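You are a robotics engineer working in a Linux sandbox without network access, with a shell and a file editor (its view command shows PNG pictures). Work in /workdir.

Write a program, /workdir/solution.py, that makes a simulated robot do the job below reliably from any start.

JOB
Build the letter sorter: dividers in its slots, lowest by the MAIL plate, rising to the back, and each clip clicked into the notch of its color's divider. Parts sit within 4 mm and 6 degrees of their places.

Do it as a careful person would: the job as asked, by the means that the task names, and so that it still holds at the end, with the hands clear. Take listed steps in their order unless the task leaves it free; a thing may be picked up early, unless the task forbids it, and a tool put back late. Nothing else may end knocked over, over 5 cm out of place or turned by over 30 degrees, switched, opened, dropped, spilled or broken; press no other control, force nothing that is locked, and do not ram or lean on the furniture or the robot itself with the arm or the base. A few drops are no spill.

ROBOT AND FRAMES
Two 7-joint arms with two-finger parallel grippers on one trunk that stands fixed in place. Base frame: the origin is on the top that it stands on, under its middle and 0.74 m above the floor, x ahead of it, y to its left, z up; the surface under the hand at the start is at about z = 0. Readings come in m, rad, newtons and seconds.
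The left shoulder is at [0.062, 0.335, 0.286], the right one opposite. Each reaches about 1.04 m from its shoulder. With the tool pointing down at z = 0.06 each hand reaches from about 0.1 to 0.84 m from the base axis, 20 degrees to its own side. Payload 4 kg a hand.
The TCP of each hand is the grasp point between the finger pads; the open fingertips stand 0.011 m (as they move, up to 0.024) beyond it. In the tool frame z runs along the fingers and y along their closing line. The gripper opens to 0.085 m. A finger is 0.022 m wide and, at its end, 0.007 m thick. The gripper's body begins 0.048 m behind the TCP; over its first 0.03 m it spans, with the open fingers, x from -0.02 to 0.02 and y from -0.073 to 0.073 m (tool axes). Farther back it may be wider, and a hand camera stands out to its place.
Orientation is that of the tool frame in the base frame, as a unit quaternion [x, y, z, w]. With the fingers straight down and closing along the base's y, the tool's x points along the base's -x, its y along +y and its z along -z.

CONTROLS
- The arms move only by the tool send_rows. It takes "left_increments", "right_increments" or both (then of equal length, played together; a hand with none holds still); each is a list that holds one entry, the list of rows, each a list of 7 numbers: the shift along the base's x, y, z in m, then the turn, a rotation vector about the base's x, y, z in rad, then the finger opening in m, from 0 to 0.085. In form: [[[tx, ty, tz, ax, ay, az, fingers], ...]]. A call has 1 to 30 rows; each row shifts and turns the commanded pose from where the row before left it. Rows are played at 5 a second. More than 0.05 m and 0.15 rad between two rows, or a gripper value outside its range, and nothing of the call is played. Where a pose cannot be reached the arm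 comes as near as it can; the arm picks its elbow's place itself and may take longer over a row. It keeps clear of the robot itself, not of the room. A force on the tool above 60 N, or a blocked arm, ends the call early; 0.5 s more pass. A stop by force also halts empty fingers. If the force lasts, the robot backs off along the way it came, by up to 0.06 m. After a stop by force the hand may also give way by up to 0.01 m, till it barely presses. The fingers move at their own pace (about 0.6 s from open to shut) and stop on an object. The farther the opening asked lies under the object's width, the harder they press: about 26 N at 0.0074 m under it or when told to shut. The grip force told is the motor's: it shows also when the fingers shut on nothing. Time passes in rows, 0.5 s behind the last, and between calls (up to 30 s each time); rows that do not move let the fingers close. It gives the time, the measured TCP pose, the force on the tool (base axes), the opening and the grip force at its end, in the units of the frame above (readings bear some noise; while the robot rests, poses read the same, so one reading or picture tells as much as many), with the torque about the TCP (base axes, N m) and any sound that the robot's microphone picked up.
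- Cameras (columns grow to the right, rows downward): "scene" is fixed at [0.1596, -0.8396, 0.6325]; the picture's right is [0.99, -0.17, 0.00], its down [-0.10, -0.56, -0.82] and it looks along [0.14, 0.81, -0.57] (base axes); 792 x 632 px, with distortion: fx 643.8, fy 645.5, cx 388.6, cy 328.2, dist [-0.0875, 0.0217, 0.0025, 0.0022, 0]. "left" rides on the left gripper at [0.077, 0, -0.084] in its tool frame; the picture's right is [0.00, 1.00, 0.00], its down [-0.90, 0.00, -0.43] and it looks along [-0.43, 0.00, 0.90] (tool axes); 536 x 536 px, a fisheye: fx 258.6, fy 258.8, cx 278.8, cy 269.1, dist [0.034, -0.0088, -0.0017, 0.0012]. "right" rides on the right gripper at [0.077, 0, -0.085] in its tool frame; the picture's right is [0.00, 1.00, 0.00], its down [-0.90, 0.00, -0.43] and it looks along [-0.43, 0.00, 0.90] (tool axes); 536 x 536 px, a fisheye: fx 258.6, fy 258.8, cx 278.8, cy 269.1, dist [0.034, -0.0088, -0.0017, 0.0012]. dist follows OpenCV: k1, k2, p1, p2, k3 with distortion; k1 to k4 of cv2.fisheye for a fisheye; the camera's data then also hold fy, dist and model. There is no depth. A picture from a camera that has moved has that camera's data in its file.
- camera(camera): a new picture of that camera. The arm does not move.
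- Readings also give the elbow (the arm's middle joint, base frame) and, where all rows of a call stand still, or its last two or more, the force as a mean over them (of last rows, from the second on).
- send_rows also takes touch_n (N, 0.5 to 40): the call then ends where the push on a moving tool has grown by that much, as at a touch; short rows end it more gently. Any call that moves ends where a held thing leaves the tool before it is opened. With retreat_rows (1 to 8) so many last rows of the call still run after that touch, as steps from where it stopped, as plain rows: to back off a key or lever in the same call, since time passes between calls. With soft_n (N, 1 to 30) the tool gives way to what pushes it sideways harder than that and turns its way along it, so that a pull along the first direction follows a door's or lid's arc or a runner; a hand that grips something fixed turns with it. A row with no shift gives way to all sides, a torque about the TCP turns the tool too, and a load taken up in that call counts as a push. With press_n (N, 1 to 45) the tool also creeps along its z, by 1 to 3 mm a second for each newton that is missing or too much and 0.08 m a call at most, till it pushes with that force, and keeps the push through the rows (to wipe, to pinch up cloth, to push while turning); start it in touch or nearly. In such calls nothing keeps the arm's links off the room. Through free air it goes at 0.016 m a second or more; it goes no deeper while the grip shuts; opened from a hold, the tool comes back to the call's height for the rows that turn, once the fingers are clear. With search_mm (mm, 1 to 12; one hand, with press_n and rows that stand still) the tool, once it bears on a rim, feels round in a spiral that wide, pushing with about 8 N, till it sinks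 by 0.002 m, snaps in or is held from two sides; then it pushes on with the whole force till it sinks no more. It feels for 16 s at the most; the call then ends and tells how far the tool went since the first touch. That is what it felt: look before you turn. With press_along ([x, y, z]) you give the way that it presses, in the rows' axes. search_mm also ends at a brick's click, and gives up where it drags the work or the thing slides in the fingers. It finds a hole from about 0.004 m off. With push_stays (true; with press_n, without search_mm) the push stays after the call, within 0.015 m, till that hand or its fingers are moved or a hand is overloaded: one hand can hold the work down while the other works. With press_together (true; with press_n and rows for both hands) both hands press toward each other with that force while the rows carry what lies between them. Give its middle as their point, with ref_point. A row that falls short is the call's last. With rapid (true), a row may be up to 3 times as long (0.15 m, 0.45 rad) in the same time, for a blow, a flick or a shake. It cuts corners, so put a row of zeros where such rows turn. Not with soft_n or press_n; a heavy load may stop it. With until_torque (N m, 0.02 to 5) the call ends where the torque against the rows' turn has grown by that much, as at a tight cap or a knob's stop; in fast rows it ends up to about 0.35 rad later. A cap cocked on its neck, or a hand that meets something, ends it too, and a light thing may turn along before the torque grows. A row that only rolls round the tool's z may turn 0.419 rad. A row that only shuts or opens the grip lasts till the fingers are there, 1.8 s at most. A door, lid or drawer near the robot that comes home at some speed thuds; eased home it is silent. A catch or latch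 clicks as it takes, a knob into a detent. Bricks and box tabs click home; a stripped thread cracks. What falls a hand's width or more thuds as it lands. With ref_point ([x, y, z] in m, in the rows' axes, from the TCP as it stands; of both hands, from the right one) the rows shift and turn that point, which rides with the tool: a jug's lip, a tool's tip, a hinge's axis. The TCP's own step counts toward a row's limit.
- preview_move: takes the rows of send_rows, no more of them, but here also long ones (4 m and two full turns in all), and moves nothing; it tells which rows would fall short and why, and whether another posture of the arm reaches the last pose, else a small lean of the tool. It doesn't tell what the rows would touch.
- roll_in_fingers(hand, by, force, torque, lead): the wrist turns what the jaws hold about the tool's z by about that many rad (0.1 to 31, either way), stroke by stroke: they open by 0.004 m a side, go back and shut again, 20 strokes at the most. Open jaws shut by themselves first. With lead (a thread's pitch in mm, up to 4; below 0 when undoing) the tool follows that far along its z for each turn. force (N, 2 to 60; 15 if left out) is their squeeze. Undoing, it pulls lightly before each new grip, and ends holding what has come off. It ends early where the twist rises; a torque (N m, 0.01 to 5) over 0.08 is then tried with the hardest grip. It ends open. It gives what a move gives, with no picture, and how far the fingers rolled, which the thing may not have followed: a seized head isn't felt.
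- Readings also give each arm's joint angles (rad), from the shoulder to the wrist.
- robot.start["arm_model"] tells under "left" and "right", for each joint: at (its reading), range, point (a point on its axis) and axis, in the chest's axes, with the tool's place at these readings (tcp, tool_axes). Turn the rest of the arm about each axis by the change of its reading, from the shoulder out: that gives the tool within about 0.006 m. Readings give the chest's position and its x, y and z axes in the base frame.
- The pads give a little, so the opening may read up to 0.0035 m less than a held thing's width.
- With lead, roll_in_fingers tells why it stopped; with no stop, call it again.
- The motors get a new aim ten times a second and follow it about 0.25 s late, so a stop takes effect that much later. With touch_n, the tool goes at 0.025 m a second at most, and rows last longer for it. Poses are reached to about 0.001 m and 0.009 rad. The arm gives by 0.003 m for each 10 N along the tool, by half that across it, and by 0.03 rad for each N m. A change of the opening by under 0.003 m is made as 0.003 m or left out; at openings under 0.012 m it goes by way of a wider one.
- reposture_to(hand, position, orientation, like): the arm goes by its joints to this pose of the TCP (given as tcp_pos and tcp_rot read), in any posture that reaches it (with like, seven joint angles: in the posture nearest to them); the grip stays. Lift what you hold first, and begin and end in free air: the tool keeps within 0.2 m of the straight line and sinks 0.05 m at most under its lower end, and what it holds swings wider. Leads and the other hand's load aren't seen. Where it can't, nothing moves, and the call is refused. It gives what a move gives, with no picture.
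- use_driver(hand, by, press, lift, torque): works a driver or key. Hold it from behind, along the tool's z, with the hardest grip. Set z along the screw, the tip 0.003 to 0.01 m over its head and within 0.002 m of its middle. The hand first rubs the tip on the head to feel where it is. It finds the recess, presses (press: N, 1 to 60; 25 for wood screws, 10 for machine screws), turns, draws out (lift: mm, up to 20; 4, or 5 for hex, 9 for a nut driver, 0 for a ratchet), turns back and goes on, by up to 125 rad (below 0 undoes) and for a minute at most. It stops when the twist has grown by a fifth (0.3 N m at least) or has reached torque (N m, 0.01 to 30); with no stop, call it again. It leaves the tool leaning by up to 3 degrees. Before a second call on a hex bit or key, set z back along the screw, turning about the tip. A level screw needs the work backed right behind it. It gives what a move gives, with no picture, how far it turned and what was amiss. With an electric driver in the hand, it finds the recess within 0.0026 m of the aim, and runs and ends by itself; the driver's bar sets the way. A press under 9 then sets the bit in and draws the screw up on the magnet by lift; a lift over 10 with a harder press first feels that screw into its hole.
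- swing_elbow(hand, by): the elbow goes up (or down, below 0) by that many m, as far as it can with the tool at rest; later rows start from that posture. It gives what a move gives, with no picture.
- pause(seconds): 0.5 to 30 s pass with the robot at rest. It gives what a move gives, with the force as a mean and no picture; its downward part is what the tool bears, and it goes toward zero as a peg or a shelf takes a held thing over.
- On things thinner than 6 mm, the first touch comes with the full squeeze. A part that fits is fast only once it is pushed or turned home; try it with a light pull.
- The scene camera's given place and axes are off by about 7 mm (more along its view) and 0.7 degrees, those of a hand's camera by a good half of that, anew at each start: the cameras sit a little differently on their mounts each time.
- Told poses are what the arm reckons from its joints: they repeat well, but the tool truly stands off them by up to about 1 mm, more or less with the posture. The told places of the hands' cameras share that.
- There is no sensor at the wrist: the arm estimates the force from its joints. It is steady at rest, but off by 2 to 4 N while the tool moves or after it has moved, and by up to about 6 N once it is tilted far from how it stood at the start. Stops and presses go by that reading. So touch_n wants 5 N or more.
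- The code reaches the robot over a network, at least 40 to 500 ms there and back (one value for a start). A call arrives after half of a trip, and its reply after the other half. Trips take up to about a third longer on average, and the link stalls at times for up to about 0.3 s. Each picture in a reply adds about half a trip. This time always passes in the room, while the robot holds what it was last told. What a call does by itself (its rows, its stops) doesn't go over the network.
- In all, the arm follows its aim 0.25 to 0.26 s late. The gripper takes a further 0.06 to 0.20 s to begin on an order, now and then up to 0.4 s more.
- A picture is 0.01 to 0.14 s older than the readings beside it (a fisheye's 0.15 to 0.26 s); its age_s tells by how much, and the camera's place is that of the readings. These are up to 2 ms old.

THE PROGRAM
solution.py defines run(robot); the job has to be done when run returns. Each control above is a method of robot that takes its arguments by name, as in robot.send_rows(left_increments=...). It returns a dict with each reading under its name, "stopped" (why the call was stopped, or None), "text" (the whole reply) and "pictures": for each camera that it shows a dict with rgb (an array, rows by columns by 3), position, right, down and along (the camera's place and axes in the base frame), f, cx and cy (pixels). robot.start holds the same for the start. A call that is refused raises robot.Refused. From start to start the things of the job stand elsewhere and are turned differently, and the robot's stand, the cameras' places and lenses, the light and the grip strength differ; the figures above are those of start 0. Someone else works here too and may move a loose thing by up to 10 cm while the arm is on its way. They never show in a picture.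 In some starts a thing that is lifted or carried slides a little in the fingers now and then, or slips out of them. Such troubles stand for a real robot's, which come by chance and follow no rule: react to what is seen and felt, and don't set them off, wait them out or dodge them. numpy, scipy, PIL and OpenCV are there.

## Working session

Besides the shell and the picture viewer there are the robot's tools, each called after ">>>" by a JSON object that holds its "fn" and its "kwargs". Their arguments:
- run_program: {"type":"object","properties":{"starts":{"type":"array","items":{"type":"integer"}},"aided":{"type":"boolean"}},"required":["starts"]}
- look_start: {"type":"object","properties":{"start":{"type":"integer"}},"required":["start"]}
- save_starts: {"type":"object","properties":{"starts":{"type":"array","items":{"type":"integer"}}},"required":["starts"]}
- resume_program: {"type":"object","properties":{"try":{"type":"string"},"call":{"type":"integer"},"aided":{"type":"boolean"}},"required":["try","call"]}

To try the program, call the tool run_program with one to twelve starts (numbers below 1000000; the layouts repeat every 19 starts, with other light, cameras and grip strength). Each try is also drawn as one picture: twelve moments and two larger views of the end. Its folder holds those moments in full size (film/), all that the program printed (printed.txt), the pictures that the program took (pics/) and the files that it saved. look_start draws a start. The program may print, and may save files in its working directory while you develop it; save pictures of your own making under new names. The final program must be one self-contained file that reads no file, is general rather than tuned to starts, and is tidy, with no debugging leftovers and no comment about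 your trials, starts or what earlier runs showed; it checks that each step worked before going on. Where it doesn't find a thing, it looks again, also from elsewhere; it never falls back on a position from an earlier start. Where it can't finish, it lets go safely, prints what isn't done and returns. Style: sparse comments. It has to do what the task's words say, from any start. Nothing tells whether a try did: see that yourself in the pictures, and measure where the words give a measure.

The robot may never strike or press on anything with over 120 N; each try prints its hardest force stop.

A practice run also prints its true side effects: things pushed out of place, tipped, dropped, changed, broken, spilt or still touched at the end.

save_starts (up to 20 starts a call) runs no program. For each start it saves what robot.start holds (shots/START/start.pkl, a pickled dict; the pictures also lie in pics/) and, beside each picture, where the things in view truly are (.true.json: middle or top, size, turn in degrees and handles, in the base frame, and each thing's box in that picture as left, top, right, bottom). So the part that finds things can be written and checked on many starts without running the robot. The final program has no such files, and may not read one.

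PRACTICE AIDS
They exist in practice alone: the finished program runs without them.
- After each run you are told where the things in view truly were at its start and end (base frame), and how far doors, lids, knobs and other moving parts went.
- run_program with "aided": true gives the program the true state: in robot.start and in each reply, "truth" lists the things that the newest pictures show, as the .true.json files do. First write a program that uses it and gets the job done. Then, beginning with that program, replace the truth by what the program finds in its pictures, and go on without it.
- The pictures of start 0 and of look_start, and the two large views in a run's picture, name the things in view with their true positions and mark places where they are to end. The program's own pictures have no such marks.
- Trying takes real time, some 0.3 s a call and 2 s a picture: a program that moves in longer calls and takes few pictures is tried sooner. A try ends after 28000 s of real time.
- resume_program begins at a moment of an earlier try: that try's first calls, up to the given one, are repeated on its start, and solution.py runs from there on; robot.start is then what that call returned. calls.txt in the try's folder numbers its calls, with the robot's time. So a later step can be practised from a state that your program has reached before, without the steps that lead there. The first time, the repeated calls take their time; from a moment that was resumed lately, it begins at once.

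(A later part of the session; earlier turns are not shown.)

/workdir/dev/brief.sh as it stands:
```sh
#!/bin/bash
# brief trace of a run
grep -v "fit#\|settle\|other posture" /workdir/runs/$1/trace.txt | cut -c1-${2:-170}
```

>>> {"fn": "run_program", "kwargs": {"starts": [19,20,21,23,33,35]}}

```text
start 19: the program ran to its end; ended at 1795 s after 797 calls; force stops 0; side effects: none; picture: runs/019_start19/film.png
truly, at the start (base frame, m): red striped divider middle [0.203, -0.107, 0.038], turned -102.0 degrees; yellow striped divider middle [0.165, 0.323, 0.046], turned -89.0 degrees; green striped divider middle [0.225, 0.324, 0.054], turned -89.0 degrees; blue striped divider middle [0.261, -0.12, 0.062], turned -102.0 degrees; red label clip middle [0.252, -0.286, 0.007], turned 34.0 degrees; yellow label clip middle [0.171, -0.353, 0.007], turned 90.0 degrees; green label clip middle [0.25, -0.398, 0.007], turned 123.0 degrees; blue label clip middle [0.196, -0.269, 0.007], turned -107.0 degrees; button of the side black pen middle [0.397, -0.397, 0.12], slid to -0.0 (shut 0.0, open 0.006); button of the blue pen middle [0.423, -0.374, 0.121], slid to -0.0 (shut 0.0, open 0.006); button of the front black pen middle [0.352, -0.379, 0.127], slid to -0.0 (shut 0.0, open 0.006); button of the rear black pen middle [0.417, -0.334, 0.121], slid to -0.0 (shut 0.0, open 0.006); teal marker cap middle [0.397, -0.328, 0.117], turned -164.0 degrees; green highlighter cap middle [0.361, -0.345, 0.107], turned -163.0 degrees; blue pen middle [0.387, -0.372, 0.061], turned 152.0 degrees; black pen middle [0.397, -0.364, 0.06], turned 144.0 degrees
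truly, at the end (base frame, m): red striped divider middle [0.171, 0.089, 0.042], turned -90.0 degrees; yellow striped divider middle [0.199, 0.089, 0.05], turned 90.0 degrees; green striped divider middle [0.227, 0.089, 0.058], turned -90.0 degrees; blue striped divider middle [0.255, 0.088, 0.066], turned -90.0 degrees; red label clip middle [0.171, 0.089, 0.069], turned 90.0 degrees; yellow label clip middle [0.199, 0.089, 0.085], turned 90.0 degrees; green label clip middle [0.227, 0.089, 0.101], turned 90.0 degrees; blue label clip middle [0.255, 0.088, 0.117], turned 89.0 degrees; near louvred closet door middle [0.545, 0.729, 0.281], turned to -0.0 degrees (shut 0.0, open 75.0); button of the side black pen middle [0.397, -0.397, 0.12], slid to -0.0 (shut 0.0, open 0.006); button of the front black pen middle [0.352, -0.379, 0.127], slid to -0.0 (shut 0.0, open 0.006); black pen middle [0.575, 0.53, 0.029], turned -66.0 degrees; navy box lid middle [0.276, 0.566, 0.019], turned -92.0 degrees; note sheet middle [0.33, 0.337, 0.0], its own corners [[0.281, 0.413, 0.0], [0.241, 0.321, 0.0], [0.378, 0.261, 0.0], [0.419, 0.352, 0.0]], 100% lying open; top pages of the notebook middle [0.616, 0.511, 0.022], turned to -0.0 degrees (shut 0.0, open 178.0); button of the rear black pen middle [0.417, -0.334, 0.121], slid to -0.0 (shut 0.0, open 0.006)
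truly, parts that move: button of the side black pen slides from 0 (shut) to 6 (open) mm: -0 at the start, -0 to -0 on the way, -0 at the end; button of the blue pen slides from 0 (shut) to 6 (open) mm: -0 at the start, -0 to -0 on the way, -0 at the end; button of the front black pen slides from 0 (shut) to 6 (open) mm: -0 at the start, -0 to -0 on the way, -0 at the end; button of the rear black pen slides from 0 (shut) to 6 (open) mm: -0 at the start, -0 to -0 on the way, -0 at the end; near louvred closet door turns from 0 (shut) to 75 (open) degrees: -0 at the start, -0 to -0 on the way, -0 at the end; top pages of the notebook turns from 0 (shut) to 178 (open) degrees: -0 at the start, -0 to -0 on the way, -0 at the end
Looking again: the red divider slipped out of the fingers.
Looking again: the green divider slipped out of the fingers.
Looking again: the red clip is not where it was.
Looking again: the green clip slipped out of the fingers.
Looking again: the blue clip did not click.
Not done: the last check.
cpu 175.310520785

start 20: the program ran to its end; ended at 1479 s after 610 calls; force stops 0; side effects: none; picture: runs/019_start20/film.png
truly, at the start (base frame, m): red striped divider middle [0.19, -0.12, 0.038], turned -79.0 degrees; yellow striped divider middle [0.161, 0.312, 0.046], turned -86.0 degrees; green striped divider middle [0.221, 0.317, 0.054], turned -86.0 degrees; blue striped divider middle [0.249, -0.109, 0.062], turned -79.0 degrees; red label clip middle [0.323, -0.258, 0.007], turned 150.0 degrees; yellow label clip middle [0.187, -0.377, 0.007], turned 96.0 degrees; green label clip middle [0.236, -0.244, 0.007], turned -167.0 degrees; blue label clip middle [0.182, -0.288, 0.007], turned -100.0 degrees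; button of the rear black pen middle [0.417, -0.334, 0.121], slid to -0.0 (shut 0.0, open 0.006); teal marker cap middle [0.397, -0.328, 0.117], turned -164.0 degrees; button of the blue pen middle [0.423, -0.374, 0.121], slid to -0.0 (shut 0.0, open 0.006); button of the side black pen middle [0.397, -0.397, 0.12], slid to -0.0 (shut 0.0, open 0.006); green highlighter cap middle [0.361, -0.345, 0.107], turned -163.0 degrees; button of the front black pen middle [0.352, -0.379, 0.127], slid to -0.0 (shut 0.0, open 0.006); black pen middle [0.397, -0.364, 0.06], turned 144.0 degrees; blue pen middle [0.387, -0.372, 0.061], turned 152.0 degrees
truly, at the end (base frame, m): red striped divider middle [0.17, 0.09, 0.042], turned -90.0 degrees; yellow striped divider middle [0.198, 0.09, 0.05], turned 90.0 degrees; green striped divider middle [0.226, 0.09, 0.058], turned -90.0 degrees; blue striped divider middle [0.254, 0.09, 0.066], turned -90.0 degrees; red label clip middle [0.17, 0.09, 0.069], turned 90.0 degrees; yellow label clip middle [0.198, 0.09, 0.085], turned 90.0 degrees; green label clip middle [0.226, 0.09, 0.101], turned 90.0 degrees; blue label clip middle [0.254, 0.09, 0.117], turned 90.0 degrees; near louvred closet door middle [0.545, 0.729, 0.281], turned to -0.0 degrees (shut 0.0, open 75.0); rose quartz stone middle [0.349, 0.507, 0.063], turned -85.0 degrees; button of the side black pen middle [0.397, -0.397, 0.12], slid to -0.0 (shut 0.0, open 0.006); button of the front black pen middle [0.352, -0.379, 0.127], slid to -0.0 (shut 0.0, open 0.006); labelled envelope middle [0.467, 0.527, 0.001], turned -99.0 degrees; button of the blue pen middle [0.423, -0.374, 0.121], slid to -0.0 (shut 0.0, open 0.006); black pen middle [0.575, 0.53, 0.029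], turned -66.0 degrees; dried starfish middle [0.284, 0.594, 0.043], turned -42.0 degrees
truly, parts that move: button of the rear black pen slides from 0 (shut) to 6 (open) mm: -0 at the start, -0 to -0 on the way, -0 at the end; button of the blue pen slides from 0 (shut) to 6 (open) mm: -0 at the start, -0 to -0 on the way, -0 at the end; button of the side black pen slides from 0 (shut) to 6 (open) mm: -0 at the start, -0 to -0 on the way, -0 at the end; button of the front black pen slides from 0 (shut) to 6 (open) mm: -0 at the start, -0 to -0 on the way, -0 at the end; near louvred closet door turns from 0 (shut) to 75 (open) degrees: -0 at the start, -0 to -0 on the way, -0 at the end; top pages of the notebook turns from 0 (shut) to 178 (open) degrees: -0 at the start, -0 to -0 on the way, -0 at the end
Looking again: the yellow clip slipped out of the fingers.
The letter sorter is built.
cpu 112.133207306

start 21: the program ran to its end; ended at 1900 s after 805 calls; force stops 0; side effects: none; picture: runs/019_start21/film.png
truly, at the start (base frame, m): red striped divider middle [0.181, -0.005, 0.038], turned -106.0 degrees; yellow striped divider middle [0.157, 0.392, 0.046], turned -86.0 degrees; green striped divider middle [0.217, 0.396, 0.054], turned -86.0 degrees; blue striped divider middle [0.239, -0.022, 0.062], turned -106.0 degrees; red label clip middle [0.277, -0.174, 0.007], turned 69.0 degrees; yellow label clip middle [0.163, -0.338, 0.007], turned 173.0 degrees; green label clip middle [0.281, -0.295, 0.007], turned 115.0 degrees; blue label clip middle [0.221, -0.141, 0.007], turned 10.0 degrees; button of the rear black pen middle [0.417, -0.234, 0.121], slid to -0.0 (shut 0.0, open 0.006); teal marker cap middle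 [0.397, -0.228, 0.117], turned -164.0 degrees; button of the blue pen middle [0.423, -0.274, 0.121], slid to -0.0 (shut 0.0, open 0.006); green highlighter cap middle [0.361, -0.245, 0.107], turned -163.0 degrees; button of the front black pen middle [0.352, -0.279, 0.127], slid to -0.0 (shut 0.0, open 0.006); button of the side black pen middle [0.397, -0.297, 0.12], slid to -0.0 (shut 0.0, open 0.006); black pen middle [0.397, -0.264, 0.06], turned 144.0 degrees; black pen middle [0.369, -0.254, 0.063], turned 170.0 degrees
truly, at the end (base frame, m): red striped divider middle [0.17, 0.19, 0.042], turned -90.0 degrees; yellow striped divider middle [0.198, 0.19, 0.05], turned 90.0 degrees; green striped divider middle [0.226, 0.19, 0.058], turned -90.0 degrees; blue striped divider middle [0.254, 0.189, 0.066], turned -90.0 degrees; red label clip middle [0.17, 0.19, 0.069], turned 90.0 degrees; yellow label clip middle [0.198, 0.19, 0.085], turned -90.0 degrees; green label clip middle [0.226, 0.19, 0.101], turned -90.0 degrees; blue label clip middle [0.254, 0.189, 0.117], turned -90.0 degrees; rose quartz stone middle [0.348, 0.607, 0.063], turned -85.0 degrees; note sheet middle [0.33, 0.437, 0.0], its own corners [[0.281, 0.513, 0.0], [0.241, 0.421, 0.0], [0.378, 0.361, 0.0], [0.419, 0.453, 0.0]], 100% lying open; near louvred closet door middle [0.545, 0.829, 0.281], turned to -0.0 degrees (shut 0.0, open 75.0); paper shredder middle [0.185, -0.9, 0.173], turned -90.0 degrees; phone bill envelope middle [0.559, 0.296, 0.017], turned -3.0 degrees; labelled envelope middle [0.467, 0.627, 0.001], turned -99.0 degrees; rent notice envelope middle [0.557, 0.284, 0.015], turned 0.0 degrees; folded receipt middle [0.548, 0.261, 0.022], turned 0.0 degrees
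truly, parts that move: button of the rear black pen slides from 0 (shut) to 6 (open) mm: -0 at the start, -0 to -0 on the way, -0 at the end; button of the blue pen slides from 0 (shut) to 6 (open) mm: -0 at the start, -0 to -0 on the way, -0 at the end; button of the front black pen slides from 0 (shut) to 6 (open) mm: -0 at the start, -0 to -0 on the way, -0 at the end; button of the side black pen slides from 0 (shut) to 6 (open) mm: -0 at the start, -0 to -0 on the way, -0 at the end; near louvred closet door turns from 0 (shut) to 75 (open) degrees: -0 at the start, -0 to -0 on the way, -0 at the end
Looking again: the blue clip slipped out of the fingers.
Looking again: the blue clip slipped out of the fingers.
Looking again: the right hand met something on its way.
Looking again: the blue clip slipped out of the fingers.
The letter sorter is built.
cpu 167.081783079

start 23: the program ran to its end; ended at 1398 s after 633 calls; force stops 0; side effects: none; picture: runs/019_start23/film.png
truly, at the start (base frame, m): red striped divider middle [0.248, -0.053, 0.038], turned -55.0 degrees; yellow striped divider middle [0.211, 0.433, 0.046], turned -94.0 degrees; green striped divider middle [0.271, 0.43, 0.054], turned -94.0 degrees; blue striped divider middle [0.297, -0.018, 0.062], turned -55.0 degrees; red label clip middle [0.312, -0.175, 0.007], turned 168.0 degrees; yellow label clip middle [0.221, -0.286, 0.007], turned -97.0 degrees; green label clip middle [0.332, -0.232, 0.007], turned 91.0 degrees; blue label clip middle [0.247, -0.217, 0.007], turned 160.0 degrees; teal marker cap middle [0.447, -0.228, 0.117], turned -164.0 degrees; button of the rear black pen middle [0.467, -0.234, 0.121], slid to -0.0 (shut 0.0, open 0.006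); button of the front black pen middle [0.402, -0.279, 0.127], slid to -0.0 (shut 0.0, open 0.006); green highlighter cap middle [0.411, -0.245, 0.107], turned -163.0 degrees; button of the blue pen middle [0.473, -0.274, 0.121], slid to -0.0 (shut 0.0, open 0.006); button of the side black pen middle [0.447, -0.297, 0.12], slid to -0.0 (shut 0.0, open 0.006); folded receipt middle [0.598, 0.261, 0.022], turned 0.0 degrees; water bill envelope middle [0.596, 0.255, 0.021], turned 1.0 degrees
truly, at the end (base frame, m): red striped divider middle [0.22, 0.191, 0.042], turned 90.0 degrees; yellow striped divider middle [0.248, 0.19, 0.05], turned 90.0 degrees; green striped divider middle [0.276, 0.19, 0.058], turned 90.0 degrees; blue striped divider middle [0.304, 0.19, 0.066], turned -90.0 degrees; red label clip middle [0.22, 0.191, 0.069], turned -90.0 degrees; yellow label clip middle [0.248, 0.19, 0.085], turned -90.0 degrees; green label clip middle [0.276, 0.19, 0.101], turned -90.0 degrees; blue label clip middle [0.304, 0.19, 0.117], turned -90.0 degrees; rose quartz stone middle [0.399, 0.607, 0.063], turned -85.0 degrees; shredder switch middle [0.16, -0.883, 0.352], slid to 0.0 (shut 0.0, open 0.036); note sheet middle [0.38, 0.437, 0.0], its own corners [[0.331, 0.513, 0.0], [0.291, 0.421, 0.0], [0.428, 0.361, 0.0], [0.469, 0.452, 0.0]], 100% lying open; paper shredder middle [0.235, -0.9, 0.173], turned -90.0 degrees; divider holder middle [0.24, 0.432, 0.01], turned -93.0 degrees; navy box lid middle [0.326, 0.666, 0.019], turned -92.0 degrees; near louvred closet door middle [0.595, 0.829, 0.281], turned to -0.0 degrees (shut 0.0, open 75.0); labelled envelope middle [0.517, 0.627, 0.001], turned -99.0 degrees
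truly, parts that move: button of the rear black pen slides from 0 (shut) to 6 (open) mm: -0 at the start, -0 to -0 on the way, -0 at the end; button of the front black pen slides from 0 (shut) to 6 (open) mm: -0 at the start, -0 to -0 on the way, -0 at the end; button of the blue pen slides from 0 (shut) to 6 (open) mm: -0 at the start, -0 to -0 on the way, -0 at the end; button of the side black pen slides from 0 (shut) to 6 (open) mm: -0 at the start, -0 to -0 on the way, -0 at the end; shredder switch slides from 0 (shut) to 36 (open) mm: 0 at the start, 0 to 0 on the way, 0 at the end; near louvred closet door turns from 0 (shut) to 75 (open) degrees: -0 at the start, -0 to -0 on the way, -0 at the end
Looking again: the yellow clip slipped out of the fingers.
The letter sorter is built.
cpu 114.459576631

start 33: the program ran to its end; ended at 1125 s after 515 calls; force stops 0; side effects: none; picture: runs/019_start33/film.png
truly, at the start (base frame, m): red striped divider middle [0.215, -0.175, 0.038], turned -90.0 degrees; yellow striped divider middle [0.21, 0.277, 0.046], turned -88.0 degrees; green striped divider middle [0.27, 0.279, 0.054], turned -88.0 degrees; blue striped divider middle [0.275, -0.175, 0.062], turned -90.0 degrees; red label clip middle [0.334, -0.134, 0.007], turned 62.0 degrees; yellow label clip middle [0.251, -0.415, 0.007], turned 21.0 degrees; green label clip middle [0.351, -0.297, 0.007], turned -26.0 degrees; blue label clip middle [0.249, -0.324, 0.007], turned 153.0 degrees; button of the rear black pen middle [0.467, -0.384, 0.121], slid to -0.0 (shut 0.0, open 0.006); teal marker cap middle [0.447, -0.378, 0.117], turned -164.0 degrees; button of the blue pen middle [0.473, -0.424, 0.121], slid to -0.0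 (shut 0.0, open 0.006); green highlighter cap middle [0.411, -0.395, 0.107], turned -163.0 degrees; folded reminder middle [0.608, 0.11, 0.025], turned -1.0 degrees; water bill envelope middle [0.596, 0.105, 0.021], turned 1.0 degrees; folded receipt middle [0.598, 0.111, 0.022], turned 0.0 degrees; button of the front black pen middle [0.402, -0.429, 0.127], slid to -0.0 (shut 0.0, open 0.006)
truly, at the end (base frame, m): red striped divider middle [0.219, 0.042, 0.042], turned -90.0 degrees; yellow striped divider middle [0.247, 0.042, 0.05], turned -90.0 degrees; green striped divider middle [0.275, 0.042, 0.058], turned -90.0 degrees; blue striped divider middle [0.303, 0.043, 0.066], turned -90.0 degrees; red label clip middle [0.219, 0.042, 0.069], turned 90.0 degrees; yellow label clip middle [0.247, 0.042, 0.085], turned 91.0 degrees; green label clip middle [0.275, 0.042, 0.101], turned 90.0 degrees; blue label clip middle [0.303, 0.043, 0.117], turned 90.0 degrees; near louvred closet door middle [0.595, 0.679, 0.281], turned to -0.0 degrees (shut 0.0, open 75.0); rose quartz stone middle [0.399, 0.457, 0.063], turned -85.0 degrees; button of the front black pen middle [0.402, -0.429, 0.127], slid to -0.0 (shut 0.0, open 0.006); button of the side black pen middle [0.447, -0.447, 0.12], slid to -0.0 (shut 0.0, open 0.006); dried starfish middle [0.334, 0.544, 0.043], turned -42.0 degrees; navy box lid middle [0.326, 0.516, 0.019], turned -92.0 degrees; button of the blue pen middle [0.473, -0.424, 0.121], slid to -0.0 (shut 0.0, open 0.006); green highlighter cap middle [0.411, -0.395, 0.107], turned -163.0 degrees
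truly, parts that move: button of the rear black pen slides from 0 (shut) to 6 (open) mm: -0 at the start, -0 to -0 on the way, -0 at the end; button of the blue pen slides from 0 (shut) to 6 (open) mm: -0 at the start, -0 to -0 on the way, -0 at the end; button of the front black pen slides from 0 (shut) to 6 (open) mm: -0 at the start, -0 to -0 on the way, -0 at the end; button of the side black pen slides from 0 (shut) to 6 (open) mm: -0 at the start, -0 to -0 on the way, -0 at the end; near louvred closet door turns from 0 (shut) to 75 (open) degrees: -0 at the start, -0 to -0 on the way, -0 at the end
The letter sorter is built.
cpu 92.327335926

start 35: the program ran to its end; ended at 1362 s after 574 calls; force stops 0; side effects: none; picture: runs/019_start35/film.png
truly, at the start (base frame, m): red striped divider middle [0.274, -0.116, 0.038], turned -97.0 degrees; yellow striped divider middle [0.213, 0.339, 0.046], turned -90.0 degrees; green striped divider middle [0.273, 0.339, 0.054], turned -90.0 degrees; blue striped divider middle [0.334, -0.123, 0.062], turned -97.0 degrees; red label clip middle [0.28, -0.249, 0.007], turned -50.0 degrees; yellow label clip middle [0.215, -0.372, 0.007], turned 133.0 degrees; green label clip middle [0.323, -0.319, 0.007], turned 96.0 degrees; blue label clip middle [0.206, -0.203, 0.007], turned -50.0 degrees; button of the front black pen middle [0.402, -0.329, 0.127], slid to -0.0 (shut 0.0, open 0.006); button of the blue pen middle [0.473, -0.324, 0.121], slid to -0.0 (shut 0.0, open 0.006); button of the side black pen middle [0.447, -0.347, 0.12], slid to -0.0 (shut 0.0, open 0.006); button of the rear black pen middle [0.467, -0.284, 0.121], slid to -0.0 (shut 0.0, open 0.006); teal marker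 cap middle [0.447, -0.278, 0.117], turned -164.0 degrees; green highlighter cap middle [0.411, -0.295, 0.107], turned -163.0 degrees; black pen middle [0.419, -0.304, 0.063], turned 170.0 degrees; blue pen middle [0.437, -0.322, 0.061], turned 152.0 degrees
truly, at the end (base frame, m): red striped divider middle [0.219, 0.145, 0.042], turned -91.0 degrees; yellow striped divider middle [0.252, 0.143, 0.058], turned -91.0 degrees; green striped divider middle [0.277, 0.145, 0.058], turned -91.0 degrees; blue striped divider middle [0.303, 0.144, 0.066], turned -90.0 degrees; red label clip middle [0.219, 0.145, 0.069], turned 89.0 degrees; green label clip middle [0.323, -0.319, 0.007], turned 96.0 degrees; blue label clip middle [0.206, -0.203, 0.007], turned -50.0 degrees; rose quartz stone middle [0.399, 0.557, 0.063], turned -85.0 degrees; near louvred closet door middle [0.595, 0.779, 0.281], turned to -0.0 degrees (shut 0.0, open 75.0); note sheet middle [0.38, 0.387, 0.0], its own corners [[0.331, 0.463, 0.0], [0.291, 0.371, 0.0], [0.428, 0.311, 0.0], [0.469, 0.402, 0.0]], 100% lying open; navy box lid middle [0.326, 0.616, 0.019], turned -92.0 degrees; dried starfish middle [0.334, 0.644, 0.043], turned -42.0 degrees; button of the side black pen middle [0.447, -0.347, 0.12], slid to -0.0 (shut 0.0, open 0.006); labelled envelope middle [0.517, 0.577, 0.001], turned -99.0 degrees; button of the front black pen middle [0.402, -0.329, 0.127], slid to -0.0 (shut 0.0, open 0.006); shredder switch middle [0.16, -0.933, 0.352], slid to 0.0 (shut 0.0, open 0.036)
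truly, parts that move: button of the front black pen slides from 0 (shut) to 6 (open) mm: -0 at the start, -0 to -0 on the way, -0 at the end; button of the blue pen slides from 0 (shut) to 6 (open) mm: -0 at the start, -0 to -0 on the way, -0 at the end; button of the side black pen slides from 0 (shut) to 6 (open) mm: -0 at the start, -0 to -0 on the way, -0 at the end; button of the rear black pen slides from 0 (shut) to 6 (open) mm: -0 at the start, -0 to -0 on the way, -0 at the end; near louvred closet door turns from 0 (shut) to 75 (open) degrees: -0 at the start, -0 to -0 on the way, -0 at the end; shredder switch slides from 0 (shut) to 36 (open) mm: 0 at the start, 0 to 0 on the way, 0 at the end
Looking again: the red clip is not where it was.
Looking again: the yellow clip did not click.
Looking again: no hand can reach the yellow clip.
Looking again: the right hand met something on its way.
Looking again: no hand can reach the green divider.
Looking again: no hand can reach the green divider.
Not done: the yellow divider is not in its slot; the green divider is not in its slot; the yellow clip is not clicked on; the green clip is not clicked on; the blue clip is not clicked on.
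cpu 220.622436859
```

```bash
cd /workdir && cp -r src bak/src_019 && dev/brief.sh 019_start35 200 | head -230
```

```text
   138 calibrated views..16 [[1.81, 0.31, 0.0, -0.18, 0.07, -0.07], [4.28, -0.82, 1.44, -0.14, -0.25, -0.11]] [-1. -0. -0.]
   138 surveyed cpu 28 views..16 corr [[1.8, 0.3, 0.0, -0.2, 0.1, -0.1], [4.3, -0.8, 1.4, -0.1, -0.2, -0.1]]
        base  [262.4 141.    0.1] yaw -89.9 up [0. 0. 1.] []
        red divider 0.065 [ 274.7 -115.4   70. ] yaw 83.0 up [-0.  0.  1.] []
        yellow divider 0.081 [214.  339.3  87.2] yaw 90.0 up [-0.    0.01  1.  ] []
        green divider 0.097 [273.2 339.2 102.9] yaw 90.0 up [0. 0. 1.] []
        blue divider 0.113 [ 334.3 -122.9  118.1] yaw 83.1 up [-0. -0.  1.] []
        red clip  [ 281.2 -248.8    6.7] yaw 129.5 up [ 0. -1.  0.] []
        yellow clip  [ 216.1 -371.6    6.2] yaw 133.2 up [0. 1. 0.] []
        green clip  [ 323.7 -318.5    6.7] yaw 96.2 up [ 0.  1. -0.] []
        blue clip  [ 207.2 -202.5    6.7] yaw 129.7 up [-0. -1. -0.] []
   138 seat_divider red divider
       plans 106 cpu 0.7 [(0.73, 'right', [0.0, 0.0, 3.0], 0, [0.22, 0.14, 0.07])]
       grip right 0.004 29.2 [1.5, -0.4, -0.3]
   192 bring right base
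       no look left [0.46 0.18 0.19]
       held [-0.1, 0.0, 2.3, 0.0, -179.6, 0.0] corr [0.59, 0.32, -0.0, -0.18, 0.35, 0.02]
       feel 17.8 of 23.0 off [0.3, -0.3, 0.1] 
       in slot True
   221 seat_divider yellow divider
       plans 123 cpu 1.0 [(0.36, 'right', [-5.0, 0.0, -5.0], 12, [0.25, 0.14, 0.09])]
       grip right 0.004 28.6 [1.8, -0.6, 0.6]
   249 bring right base
       no look left [0.46 0.18 0.19]
       held [5.3, -0.0, -4.0, 179.0, 0.0, 19.1] corr [0.63, 0.32, -0.0, -0.18, 0.33, 0.07]
       feel 1.7 of 23.0 off [-0.7, 0.3, 14.6] 
       search 13.8 off [0.0, -0.5, 0.8]   it sank and bears again, or is held from two sides; the commanded pose is now the measured one
       in slot True
   283 seat_divider green divider
       plans 230 cpu 1.6 [(0.36, 'right', [-5.0, 0.0, -5.0], 12, [0.28, 0.14, 0.11])]
       grip right 0.004 28.4 [1.2, 0.4, -1.4]
   313 bring right base
       no look left [0.46 0.18 0.19]
       held [-6.2, 0.0, -2.8, -0.0, -167.9, -0.0] corr [0.46, 0.32, -0.0, -0.18, 0.38, 0.03]
       feel 16.9 of 23.0 off [-0.3, -0.4, 0.2] 
       in slot True
   345 seat_divider blue divider
       plans 374 cpu 1.8 [(0.14, 'left', [0.0, 0.0, -5.0], 0, [0.3, 0.14, 0.12])]
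       grip left 0.004 29.1 [0.1, -1.4, 0.1]
   379 bring left base
       no look right [0.46 0.1  0.19]
       no look right [0.47 0.04 0.2 ]
       held [-0.3, 0.0, -5.7, 0.0, -179.9, 0.0] corr [2.39, -0.82, 1.41, -0.14, 0.2, -0.04]
       feel 18.0 of 23.0 off [-0.2, 0.0, -0.3] 
       in slot True
   412 back_off 
   480 surveyed cpu 14 views..49 corr [[0.5, 0.3, -0.0, -0.2, 0.4, 0.0], [2.4, -0.8, 1.4, -0.1, 0.2, -0.0]]
        base  [262.5 140.1   0.9] yaw -89.9 up [-0.  0.  1.] ['red divider', 'yellow divider', 'green divider', 'blue divider']
        red divider 0.065 [220.5 139.9  74.9] yaw 90.0 up [0. 0. 1.] []
        yellow divider 0.081 [248.7 139.9  90.9] yaw 90.0 up [0. 0. 1.] []
        green divider 0.097 [276.3 140.1 107. ] yaw 90.1 up [ 0. -0.  1.] []
        blue divider 0.113 [304.4 139.9 123. ] yaw 90.2 up [ 0. -0.  1.] []
        red clip  [ 281.1 -249.3    6.2] yaw 129.6 up [ 0. -1.  0.] []
        yellow clip  [ 216.2 -372.3    6.5] yaw 134.1 up [-0.  1. -0.] []
        green clip  [ 323.7 -319.     6.5] yaw 95.9 up [-0.  1. -0.] []
        blue clip  [ 207.2 -202.8    6.1] yaw 129.7 up [ 0. -1. -0.] []
   480 mount_clip red clip red divider
       plans 0 cpu 0.1 []
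       plans 23 cpu 1.3 [(2.04, 'left', [0.0, -19.0, 0.0], 0, [0.16, -0.1, 0.01])]
Looking again: the red clip is not where it was.
   516 back_off 
   612 surveyed cpu 13 views..60 corr [[0.5, 0.3, -0.0, -0.2, 0.4, 0.0], [2.4, -0.8, 1.4, -0.1, 0.2, -0.0]]
        base  [262.4 140.2   0.8] yaw -89.9 up [-0.  0.  1.] ['red divider', 'yellow divider', 'green divider', 'blue divider']
        red divider 0.065 [220.5 140.1  74.7] yaw 90.0 up [0. 0. 1.] []
        yellow divider 0.081 [247.9 140.1  90.8] yaw 90.0 up [ 0. -0.  1.] []
        green divider 0.097 [276.2 140.3 106.8] yaw 90.0 up [ 0. -0.  1.] []
        blue divider 0.113 [304.4 140.2 122.9] yaw 90.2 up [ 0. -0.  1.] []
        red clip  [ 266.1 -341.9    6.7] yaw 28.6 up [-0.  1.  0.] []
        yellow clip  [ 216.1 -371.6    6.5] yaw 133.3 up [0. 1. 0.] []
        green clip  [ 323.5 -318.6    6.4] yaw 96.3 up [-0.  1. -0.] []
        blue clip  [ 207.1 -202.6    6.7] yaw 129.5 up [ 0. -1. -0.] []
   612 mount_clip red clip red divider
       plans 0 cpu 0.0 []
       plans 17 cpu 0.9 [(2.31, 'left', [0.0, 21.0, -6.0], 15, [0.16, -0.1, 0.01])]
       grip left 0.04 33.1 [-0.6, 0.0, -0.2]
   655 set_down left
       feel 31.3 of 40.0  
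       plans 8 cpu 0.6 [(0.58, 'right', [0.0, 19.0, 15.0], 45, [0.16, -0.1, 0.01])]
       grip right 0.04 32.7 [0.5, -0.4, -1.7]
   719 set_down right
       feel 29.3 of 40.0  
       plans 14 cpu 0.1 [(0.45, 'left', [0.0, 0.0, 23.0], 0, [0.22, 0.14, 0.07])]
       grip left 0.0137 32.5 [-1.3, 0.0, 0.4]
   774 click_on left red clip red divider
   774 bring left red divider
       held [0.8, 0.0, 22.4, 0.0, -179.7, 0.0] corr [2.29, -0.82, 1.41, -0.14, 0.22, -0.03]
       feel 19.2 of 21.0 off [-0.1, 0.6, 1.2] 
       press True off [0.3, 0.8, -0.2] [-1.1, 1.0, 15.7]
   797 mount_clip yellow clip yellow divider
       plans 8 cpu 0.5 [(0.44, 'left', [0.0, 18.0, 16.0], 52, [0.22, -0.28, 0.01])]
       grip left 0.04 32.7 [-0.5, 1.0, 1.2]
   826 set_down left
       feel 30.7 of 40.0  snap
       plans 8 cpu 0.1 [(0.4, 'left', [0.0, 0.0, 23.0], 0, [0.25, 0.14, 0.09])]
       grip left 0.0137 32.7 [-0.7, 1.3, 2.3]
   884 click_on left yellow clip yellow divider
   884 bring left yellow divider
       held [0.5, -0.0, 23.0, 180.0, -0.0, 1.3] corr [2.67, -0.82, 1.42, -0.14, 0.13, -0.06]
       feel 9.3 of 21.0 off [-0.5, 0.9, 11.2] 
       press False off [0.7, 1.6, 11.1] [-1.6, 3.5, 22.0]
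       search -0.3 off [-3.6, 5.1, 11.4]  
Looking again: the yellow clip did not click.
   924 back_off 
   998 surveyed cpu 28 views..83 corr [[0.5, 0.3, -0.0, -0.2, 0.4, 0.0], [2.7, -0.8, 1.4, -0.1, 0.1, -0.1]]
        base  [262.6 144.6   0.7] yaw -90.2 up [-0.    0.01  1.  ] ['red divider', 'yellow divider', 'green divider', 'blue divider']
        red divider 0.065 [220.3 144.5  74.5] yaw 89.8 up [ 0. -0.  1.] ['red clip']
        yellow divider 0.081 [246.  144.3  90.6] yaw 89.8 up [ 0.   -0.01  1.  ] []
        green divider 0.097 [276.9 144.2 106.8] yaw 89.8 up [ 0. -0.  1.] []
        blue divider 0.113 [303.9 144.  122.9] yaw 89.8 up [ 0. -0.  1.] []
        red clip  [220.8 144.   68.9] yaw 89.6 up [-0. -0.  1.] []
        yellow clip  [261.5 150.9  27.9] yaw 89.5 up [-0.  1.  0.] []
        green clip  [ 323.7 -318.8    6.3] yaw 95.8 up [-0.  1. -0.] []
        blue clip  [ 207.  -202.7    5.8] yaw 129.9 up [-0. -1.  0.] []
   998 mount_clip yellow clip yellow divider
       plans 0 cpu 0.0 []
       plans 0 cpu 0.0 []
       plans 0 cpu 0.0 []
       plans 0 cpu 0.0 []
Looking again: no hand can reach the yellow clip.
   998 back_off 
  1102 surveyed cpu 39 views..92 corr [[0.5, 0.3, -0.0, -0.2, 0.4, 0.0], [2.7, -0.8, 1.4, -0.1, 0.1, -0.1]]
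        base  [262.5 144.8   0.7] yaw -90.2 up [-0. -0.  1.] ['red divider', 'blue divider']
        red divider 0.065 [221.  144.9  74.7] yaw 89.7 up [0. 0. 1.] ['red clip']
        yellow divider 0.081 [245.1 144.6  90.4] yaw 90.0 up [ 0.   -0.01  1.  ] []
        green divider 0.097 [280.6 145.7 107. ] yaw 89.6 up [0.   0.01 1.  ] []
        blue divider 0.113 [304.5 144.5 122.7] yaw 89.8 up [ 0. -0.  1.] []
        red clip  [221.1 144.9  68.6] yaw 89.7 up [-0.01  0.    1.  ] []
        yellow clip  [262.6 148.4  35.9] yaw 73.9 up [-0.58  0.06  0.81] []
        green clip  [ 323.5 -318.8    6.5] yaw 96.3 up [ 0.  1. -0.] []
        blue clip  [ 207.5 -203.     6.5] yaw 129.7 up [-0. -1.  0.] []
  1102 seat_divider yellow divider
       plans 73 cpu 0.5 [(1.86, 'right', [-34.0, 0.0, 3.0], 0, [0.25, 0.14, 0.09])]
       grip right 0.004 29.6 [2.5, -0.3, -0.8]
  1162 bring right base
       held [-33.8, 0.0, 5.0, 0.0, 179.5, -0.0] corr [0.38, 0.32, -0.0, -0.18, 0.4, 0.01]
Looking again: the right hand met something on its way.
  1179 back_off 
  1184 set_down right
       feel 2.0 of 40.0 off [-1.0, -0.3, 26.8] 
  1275 surveyed cpu 24 views..106 corr [[0.4, 0.3, -0.0, -0.2, 0.4, 0.0], [2.7, -0.8, 1.4, -0.1, 0.1, -0.1]]
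        base  [261.7 144.1   0.8] yaw -90.4 up [-0.  0.  1.] ['red divider', 'blue divider']
        red divider 0.065 [219.9 144.3  74.7] yaw 89.4 up [ 0. -0.  1.] ['red clip']
        green divider 0.081 [282.3 151.   88. ] yaw 88.8 up [-0.  0.  1.] []
        yellow divider 0.097 [276.8 144.2 104.1] yaw 89.5 up [-0.  0.  1.] []
        blue divider 0.113 [303.4 143.7 122.9] yaw 89.6 up [ 0. -0.  1.] []
        red clip  [219.8 144.   67.6] yaw 89.5 up [-0.    0.01  1.  ] []
        yellow clip  [ 633.6 -151.1    1.7] yaw 0.7 up [0.06 0.96 0.29] []
        green clip  [ 323.5 -318.5    6.5] yaw 96.4 up [-0.  1. -0.] []
        blue clip  [ 207.2 -202.6    6.3] yaw 129.7 up [-0. -1.  0.] []
  1275 seat_divider green divider
       plans 0 cpu 0.3 []
Looking again: no hand can reach the green divider.
  1275 back_off 
  1362 surveyed cpu 25 views..115 corr [[0.4, 0.3, -0.0, -0.2, 0.4, 0.0], [2.7, -0.8, 1.4, -0.1, 0.1, -0.1]]
        base  [261.6 144.3   0.9] yaw -90.4 up [-0.  0.  1.] ['red divider', 'blue divider']
        red divider 0.065 [220.  144.4  74.9] yaw 89.4 up [0. 0. 1.] ['red clip']
        green divider 0.081 [279.6 147.5  88.3] yaw 89.8 up [-0.  0.  1.] []
        yellow divider 0.097 [277.1 144.7 105.2] yaw 89.1 up [0. 0. 1.] []
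        blue divider 0.113 [303.5 143.8 122.9] yaw 89.6 up [ 0. -0.  1.] []
        red clip  [220.  144.2  68.7] yaw 89.6 up [-0.02  0.    1.  ] []
        yellow clip  [ 635.2 -151.3    1.3] yaw -178.6 up [-0.03 -0.95  0.32] []
        green clip  [ 323.7 -319.1    6.5] yaw 96.1 up [-0.  1. -0.] []
        blue clip  [ 207.1 -202.9    6. ] yaw 129.4 up [ 0. -1. -0.] []
  1362 seat_divider green divider
       plans 0 cpu 0.3 []
Looking again: no hand can reach the green divider.
  1362 back_off 
Not done: the yellow divider is not in its slot; the green divider is not in its slot; the yellow clip is not clicked on; the green clip is not clicked on; the blue clip is not clicked on.
cpu 220.622436859
```

View /workdir/runs/019_start35/film.png

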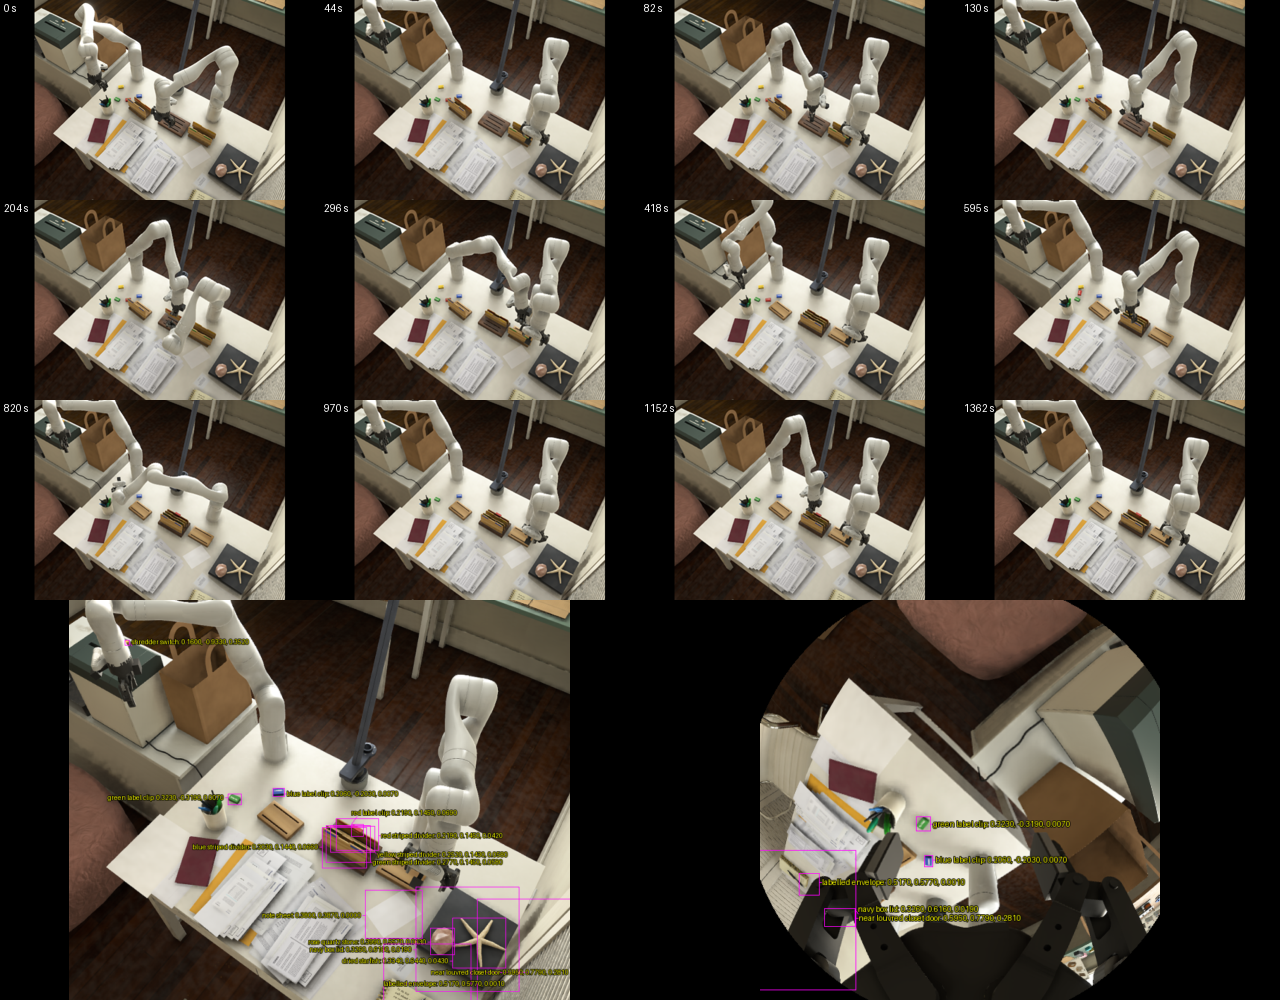

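```bash
cd /workdir && for s in 19 20 21 23; do echo "=== $s"; dev/brief.sh 019_start$s 220 | grep -v "^        [a-z]" | grep -B4 -A3 "SLIP\|Looking\|why\|refused\|no travel" ; done
```

```text
=== 19
   149 surveyed cpu 32 views..16 corr [[2.9, -2.4, -6.6, -0.5, -0.2, -0.6], [-1.5, -2.2, 4.5, -0.0, 0.4, -0.5]]
   149 seat_divider red divider
       plans 88 cpu 0.7 [(0.97, 'right', [5.0, 0.0, 3.0], 12, [0.17, 0.09, 0.07])]
       grip right 0.004 24.1 [-1.0, -0.3, 0.7]
       SLIP at 195.1 red divider tcp [ 205. -102.  141.] from [ 205. -102.   74.] stopped in row 5 (right hand): the held thing left the tool; the commanded pose is now the measured one []
Looking again: the red divider slipped out of the fingers.
   195 back_off 
   267 surveyed cpu 25 views..27 corr [[2.9, -2.4, -6.6, -0.5, -0.2, -0.6], [-1.5, -2.2, 4.5, -0.0, 0.4, -0.5]]
   267 seat_divider red divider
--
       in slot True
   414 seat_divider green divider
       plans 136 cpu 1.2 [(0.36, 'right', [-5.0, 0.0, -5.0], 12, [0.23, 0.09, 0.11])]
       grip right 0.004 24.1 [-0.2, -0.4, -0.3]
       SLIP at 437.0 green divider tcp [225. 319. 176.] from [225. 319.  97.] stopped in row 6 (right hand): the held thing left the tool; the commanded pose is now the measured one []
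Looking again: the green divider slipped out of the fingers.
   437 back_off 
   529 surveyed cpu 16 views..50 corr [[0.4, -2.4, -6.6, -0.5, 0.4, -0.4], [-1.5, -2.2, 4.5, -0.0, 0.4, -0.5]]
   529 seat_divider green divider
--
   736 surveyed cpu 13 views..71 corr [[0.3, -2.4, -6.6, -0.5, 0.4, -0.4], [-2.5, -2.2, 4.5, -0.0, 0.7, -0.5]]
   736 mount_clip red clip red divider
       plans 0 cpu 0.0 []
       plans 17 cpu 1.0 [(2.06, 'left', [0.0, 19.0, 0.0], 0, [0.32, -0.23, 0.01])]
Looking again: the red clip is not where it was.
   767 back_off 
   851 surveyed cpu 14 views..82 corr [[0.3, -2.4, -6.6, -0.5, 0.4, -0.4], [-2.5, -2.2, 4.5, -0.0, 0.7, -0.5]]
   851 mount_clip red clip red divider
--
       feel 28.7 of 40.0  snap
       plans 5 cpu 0.5 [(1.39, 'left', [0.0, 20.0, 14.0], 38, [0.18, -0.46, 0.01])]
       grip left 0.04 28.2 [-1.1, 0.7, -2.8]
  1293 set_down left
       why: it found no way there; nothing moved
       refused left [ 1.26  0.9   0.27  1.08 -1.23  0.97  1.6 ]
       why: it found no way there; nothing moved
       refused left [ 1.27  0.83  0.32  0.92 -1.14  1.1   1.38]
       feel 31.1 of 40.0  snap
       plans 2 cpu 0.1 [(1.39, 'right', [8.0, 0.0, 22.0], 20, [0.23, 0.09, 0.1])]
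       grip right 0.0137 27.7 [-1.6, -0.9, 2.2]
  1350 click_on right green clip green divider
  1350 bring right green divider
       SLIP at 1352.1 green clip tcp [ 238. -450.  200.] from [ 194. -464.   34.] stopped (right hand): the held thing left the tool; the commanded pose is now the measured one ['heard: thud']
Looking again: the green clip slipped out of the fingers.
  1352 back_off 
  1428 surveyed cpu 12 views..113 corr [[0.3, -2.4, -6.6, -0.5, 0.4, -0.4], [-2.3, -2.2, 4.5, -0.0, 0.6, -0.5]]
  1428 mount_clip green clip green divider
--
       held [-0.6, -0.0, 24.0, -180.0, -0.0, -0.6] corr [-2.3, -2.19, 4.51, -0.01, 0.62, -0.5]
       feel 14.6 of 21.0 off [0.1, 0.2, 4.7] 
       press False off [0.6, 2.5, 0.2] [0.5, 4.2, 22.2]
       search 0.0 off [-2.2, 2.9, 0.2]  
Looking again: the blue clip did not click.
  1684 back_off 
  1755 surveyed cpu 9 views..134 corr [[0.2, -2.4, -6.6, -0.5, 0.4, -0.4], [-2.3, -2.2, 4.5, -0.0, 0.6, -0.5]]
  1755 push_home blue clip
=== 20
       plans 0 cpu 0.0 []
       plans 3 cpu 0.3 [(3.06, 'right', [-12.0, 22.0, 0.0], 30, [0.16, -0.47, 0.01])]
       grip right 0.0249 36.0 [-0.4, -1.6, 3.0]
   711 set_down right
       SLIP at 714.1 yellow clip tcp [ 175. -462.  182.] from [ 189. -389.   28.] stopped (right hand): the held thing left the tool; the commanded pose is now the measured one ['heard: thud']
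Looking again: the yellow clip slipped out of the fingers.
   714 back_off 
   812 surveyed cpu 16 views..66 corr [[0.9, -4.1, -8.3, -0.1, 0.4, -0.2], [-0.2, -2.1, -4.9, 0.0, 0.4, -0.1]]
   812 mount_clip yellow clip yellow divider
=== 21
       grip right 0.0248 37.7 [-0.4, 0.6, -1.1]
   754 set_down right
       feel 30.7 of 40.0  
       plans 3 cpu 0.4 [(0.65, 'left', [0.0, 19.0, 15.0], 45, [0.2, -0.21, 0.01])]
       no travel left [-0.32  0.16  0.01  1.45  0.    1.54  0.32] [ 2.27  0.93  0.9   1.44  0.12  1.05 -1.68]
       no travel left [-0.32  0.16  0.01  1.45  0.    1.54  0.32] [2.27 0.92 0.88 1.44 0.14 1.05 1.45]
       grip left 0.0399 37.6 [-0.5, -1.2, -2.5]
   806 set_down left
       feel 32.1 of 40.0  snap
--
  1052 mount_clip blue clip blue divider
       plans 1 cpu 0.2 [(1.96, 'left', [0.0, 20.0, 14.0], 38, [0.16, -0.2, 0.01])]
       grip left 0.0399 37.9 [-1.2, 0.2, 0.4]
  1079 set_down left
       SLIP at 1091.0 blue clip tcp [ 182. -194.   96.] from [ 222. -152.   25.] stopped in row 7 (left hand): the held thing left the tool; the commanded pose is now the measured one []
Looking again: the blue clip slipped out of the fingers.
  1091 back_off 
  1191 surveyed cpu 10 views..84 corr [[-0.1, -0.5, 9.4, 0.4, -0.1, 0.3], [2.9, -2.8, 0.3, -0.7, 0.1, 0.2]]
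  1191 mount_clip blue clip blue divider
--
       feel 30.2 of 40.0  snap
       plans 8 cpu 0.7 [(0.38, 'left', [0.0, -20.0, 14.0], 38, [0.2, -0.19, 0.01])]
       grip left 0.0399 38.0 [-1.5, 2.4, -0.6]
  1297 set_down left
       SLIP at 1306.8 blue clip tcp [ 220. -185.  191.] from [ 176. -170.   26.] stopped (left hand): the held thing left the tool; the commanded pose is now the measured one ['heard: thud']
Looking again: the blue clip slipped out of the fingers.
  1307 back_off 
  1382 surveyed cpu 10 views..97 corr [[-0.1, -0.5, 9.4, 0.4, -0.1, 0.3], [2.9, -2.8, 0.3, -0.7, 0.1, 0.2]]
  1382 mount_clip blue clip blue divider
       plans 6 cpu 0.5 [(3.07, 'right', [0.0, 20.0, 14.0], 38, [0.27, -0.19, 0.01])]
       plans 29 cpu 1.3 [(3.62, 'left', [0.0, 21.0, -6.0], 15, [0.24, -0.21, 0.01])]
Looking again: the right hand met something on its way.
  1418 back_off 
  1506 surveyed cpu 11 views..108 corr [[-0.1, -0.5, 9.4, 0.4, -0.1, 0.3], [2.9, -2.8, 0.3, -0.7, 0.1, 0.2]]
  1506 mount_clip blue clip blue divider
       plans 2 cpu 0.2 [(4.45, 'left', [0.0, 20.0, 14.0], 38, [0.16, -0.2, 0.01])]
       plans 22 cpu 1.2 [(4.21, 'left', [0.0, 21.0, -6.0], 15, [0.22, -0.21, 0.01])]
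       grip left 0.0399 37.7 [-0.8, 0.7, -1.3]
  1545 set_down left
       SLIP at 1553.7 blue clip tcp [ 225. -216.   59.] from [ 207. -128.   27.] stopped in row 9 (left hand): the held thing left the tool; the commanded pose is now the measured one []
Looking again: the blue clip slipped out of the fingers.
  1554 back_off 
  1639 surveyed cpu 10 views..119 corr [[-0.1, -0.5, 9.4, 0.4, -0.1, 0.3], [2.9, -2.8, 0.3, -0.7, 0.1, 0.2]]
  1639 mount_clip blue clip blue divider
=== 23
       feel 31.9 of 40.0  
       plans 8 cpu 0.7 [(0.57, 'left', [0.0, -19.0, 15.0], 45, [0.16, -0.18, 0.01])]
       grip left 0.0399 41.0 [-1.5, -0.4, -0.5]
   763 set_down left
       SLIP at 773.1 yellow clip tcp [ 185. -180.  205.] from [ 180. -132.   25.] stopped (left hand): the held thing left the tool; the commanded pose is now the measured one ['heard: thud']
Looking again: the yellow clip slipped out of the fingers.
   773 back_off 
   866 surveyed cpu 12 views..68 corr [[-0.6, -2.0, -0.5, -0.1, 0.1, 0.0], [-6.3, 0.8, -5.4, -0.2, 0.0, -0.2]]
   866 mount_clip yellow clip yellow divider
```

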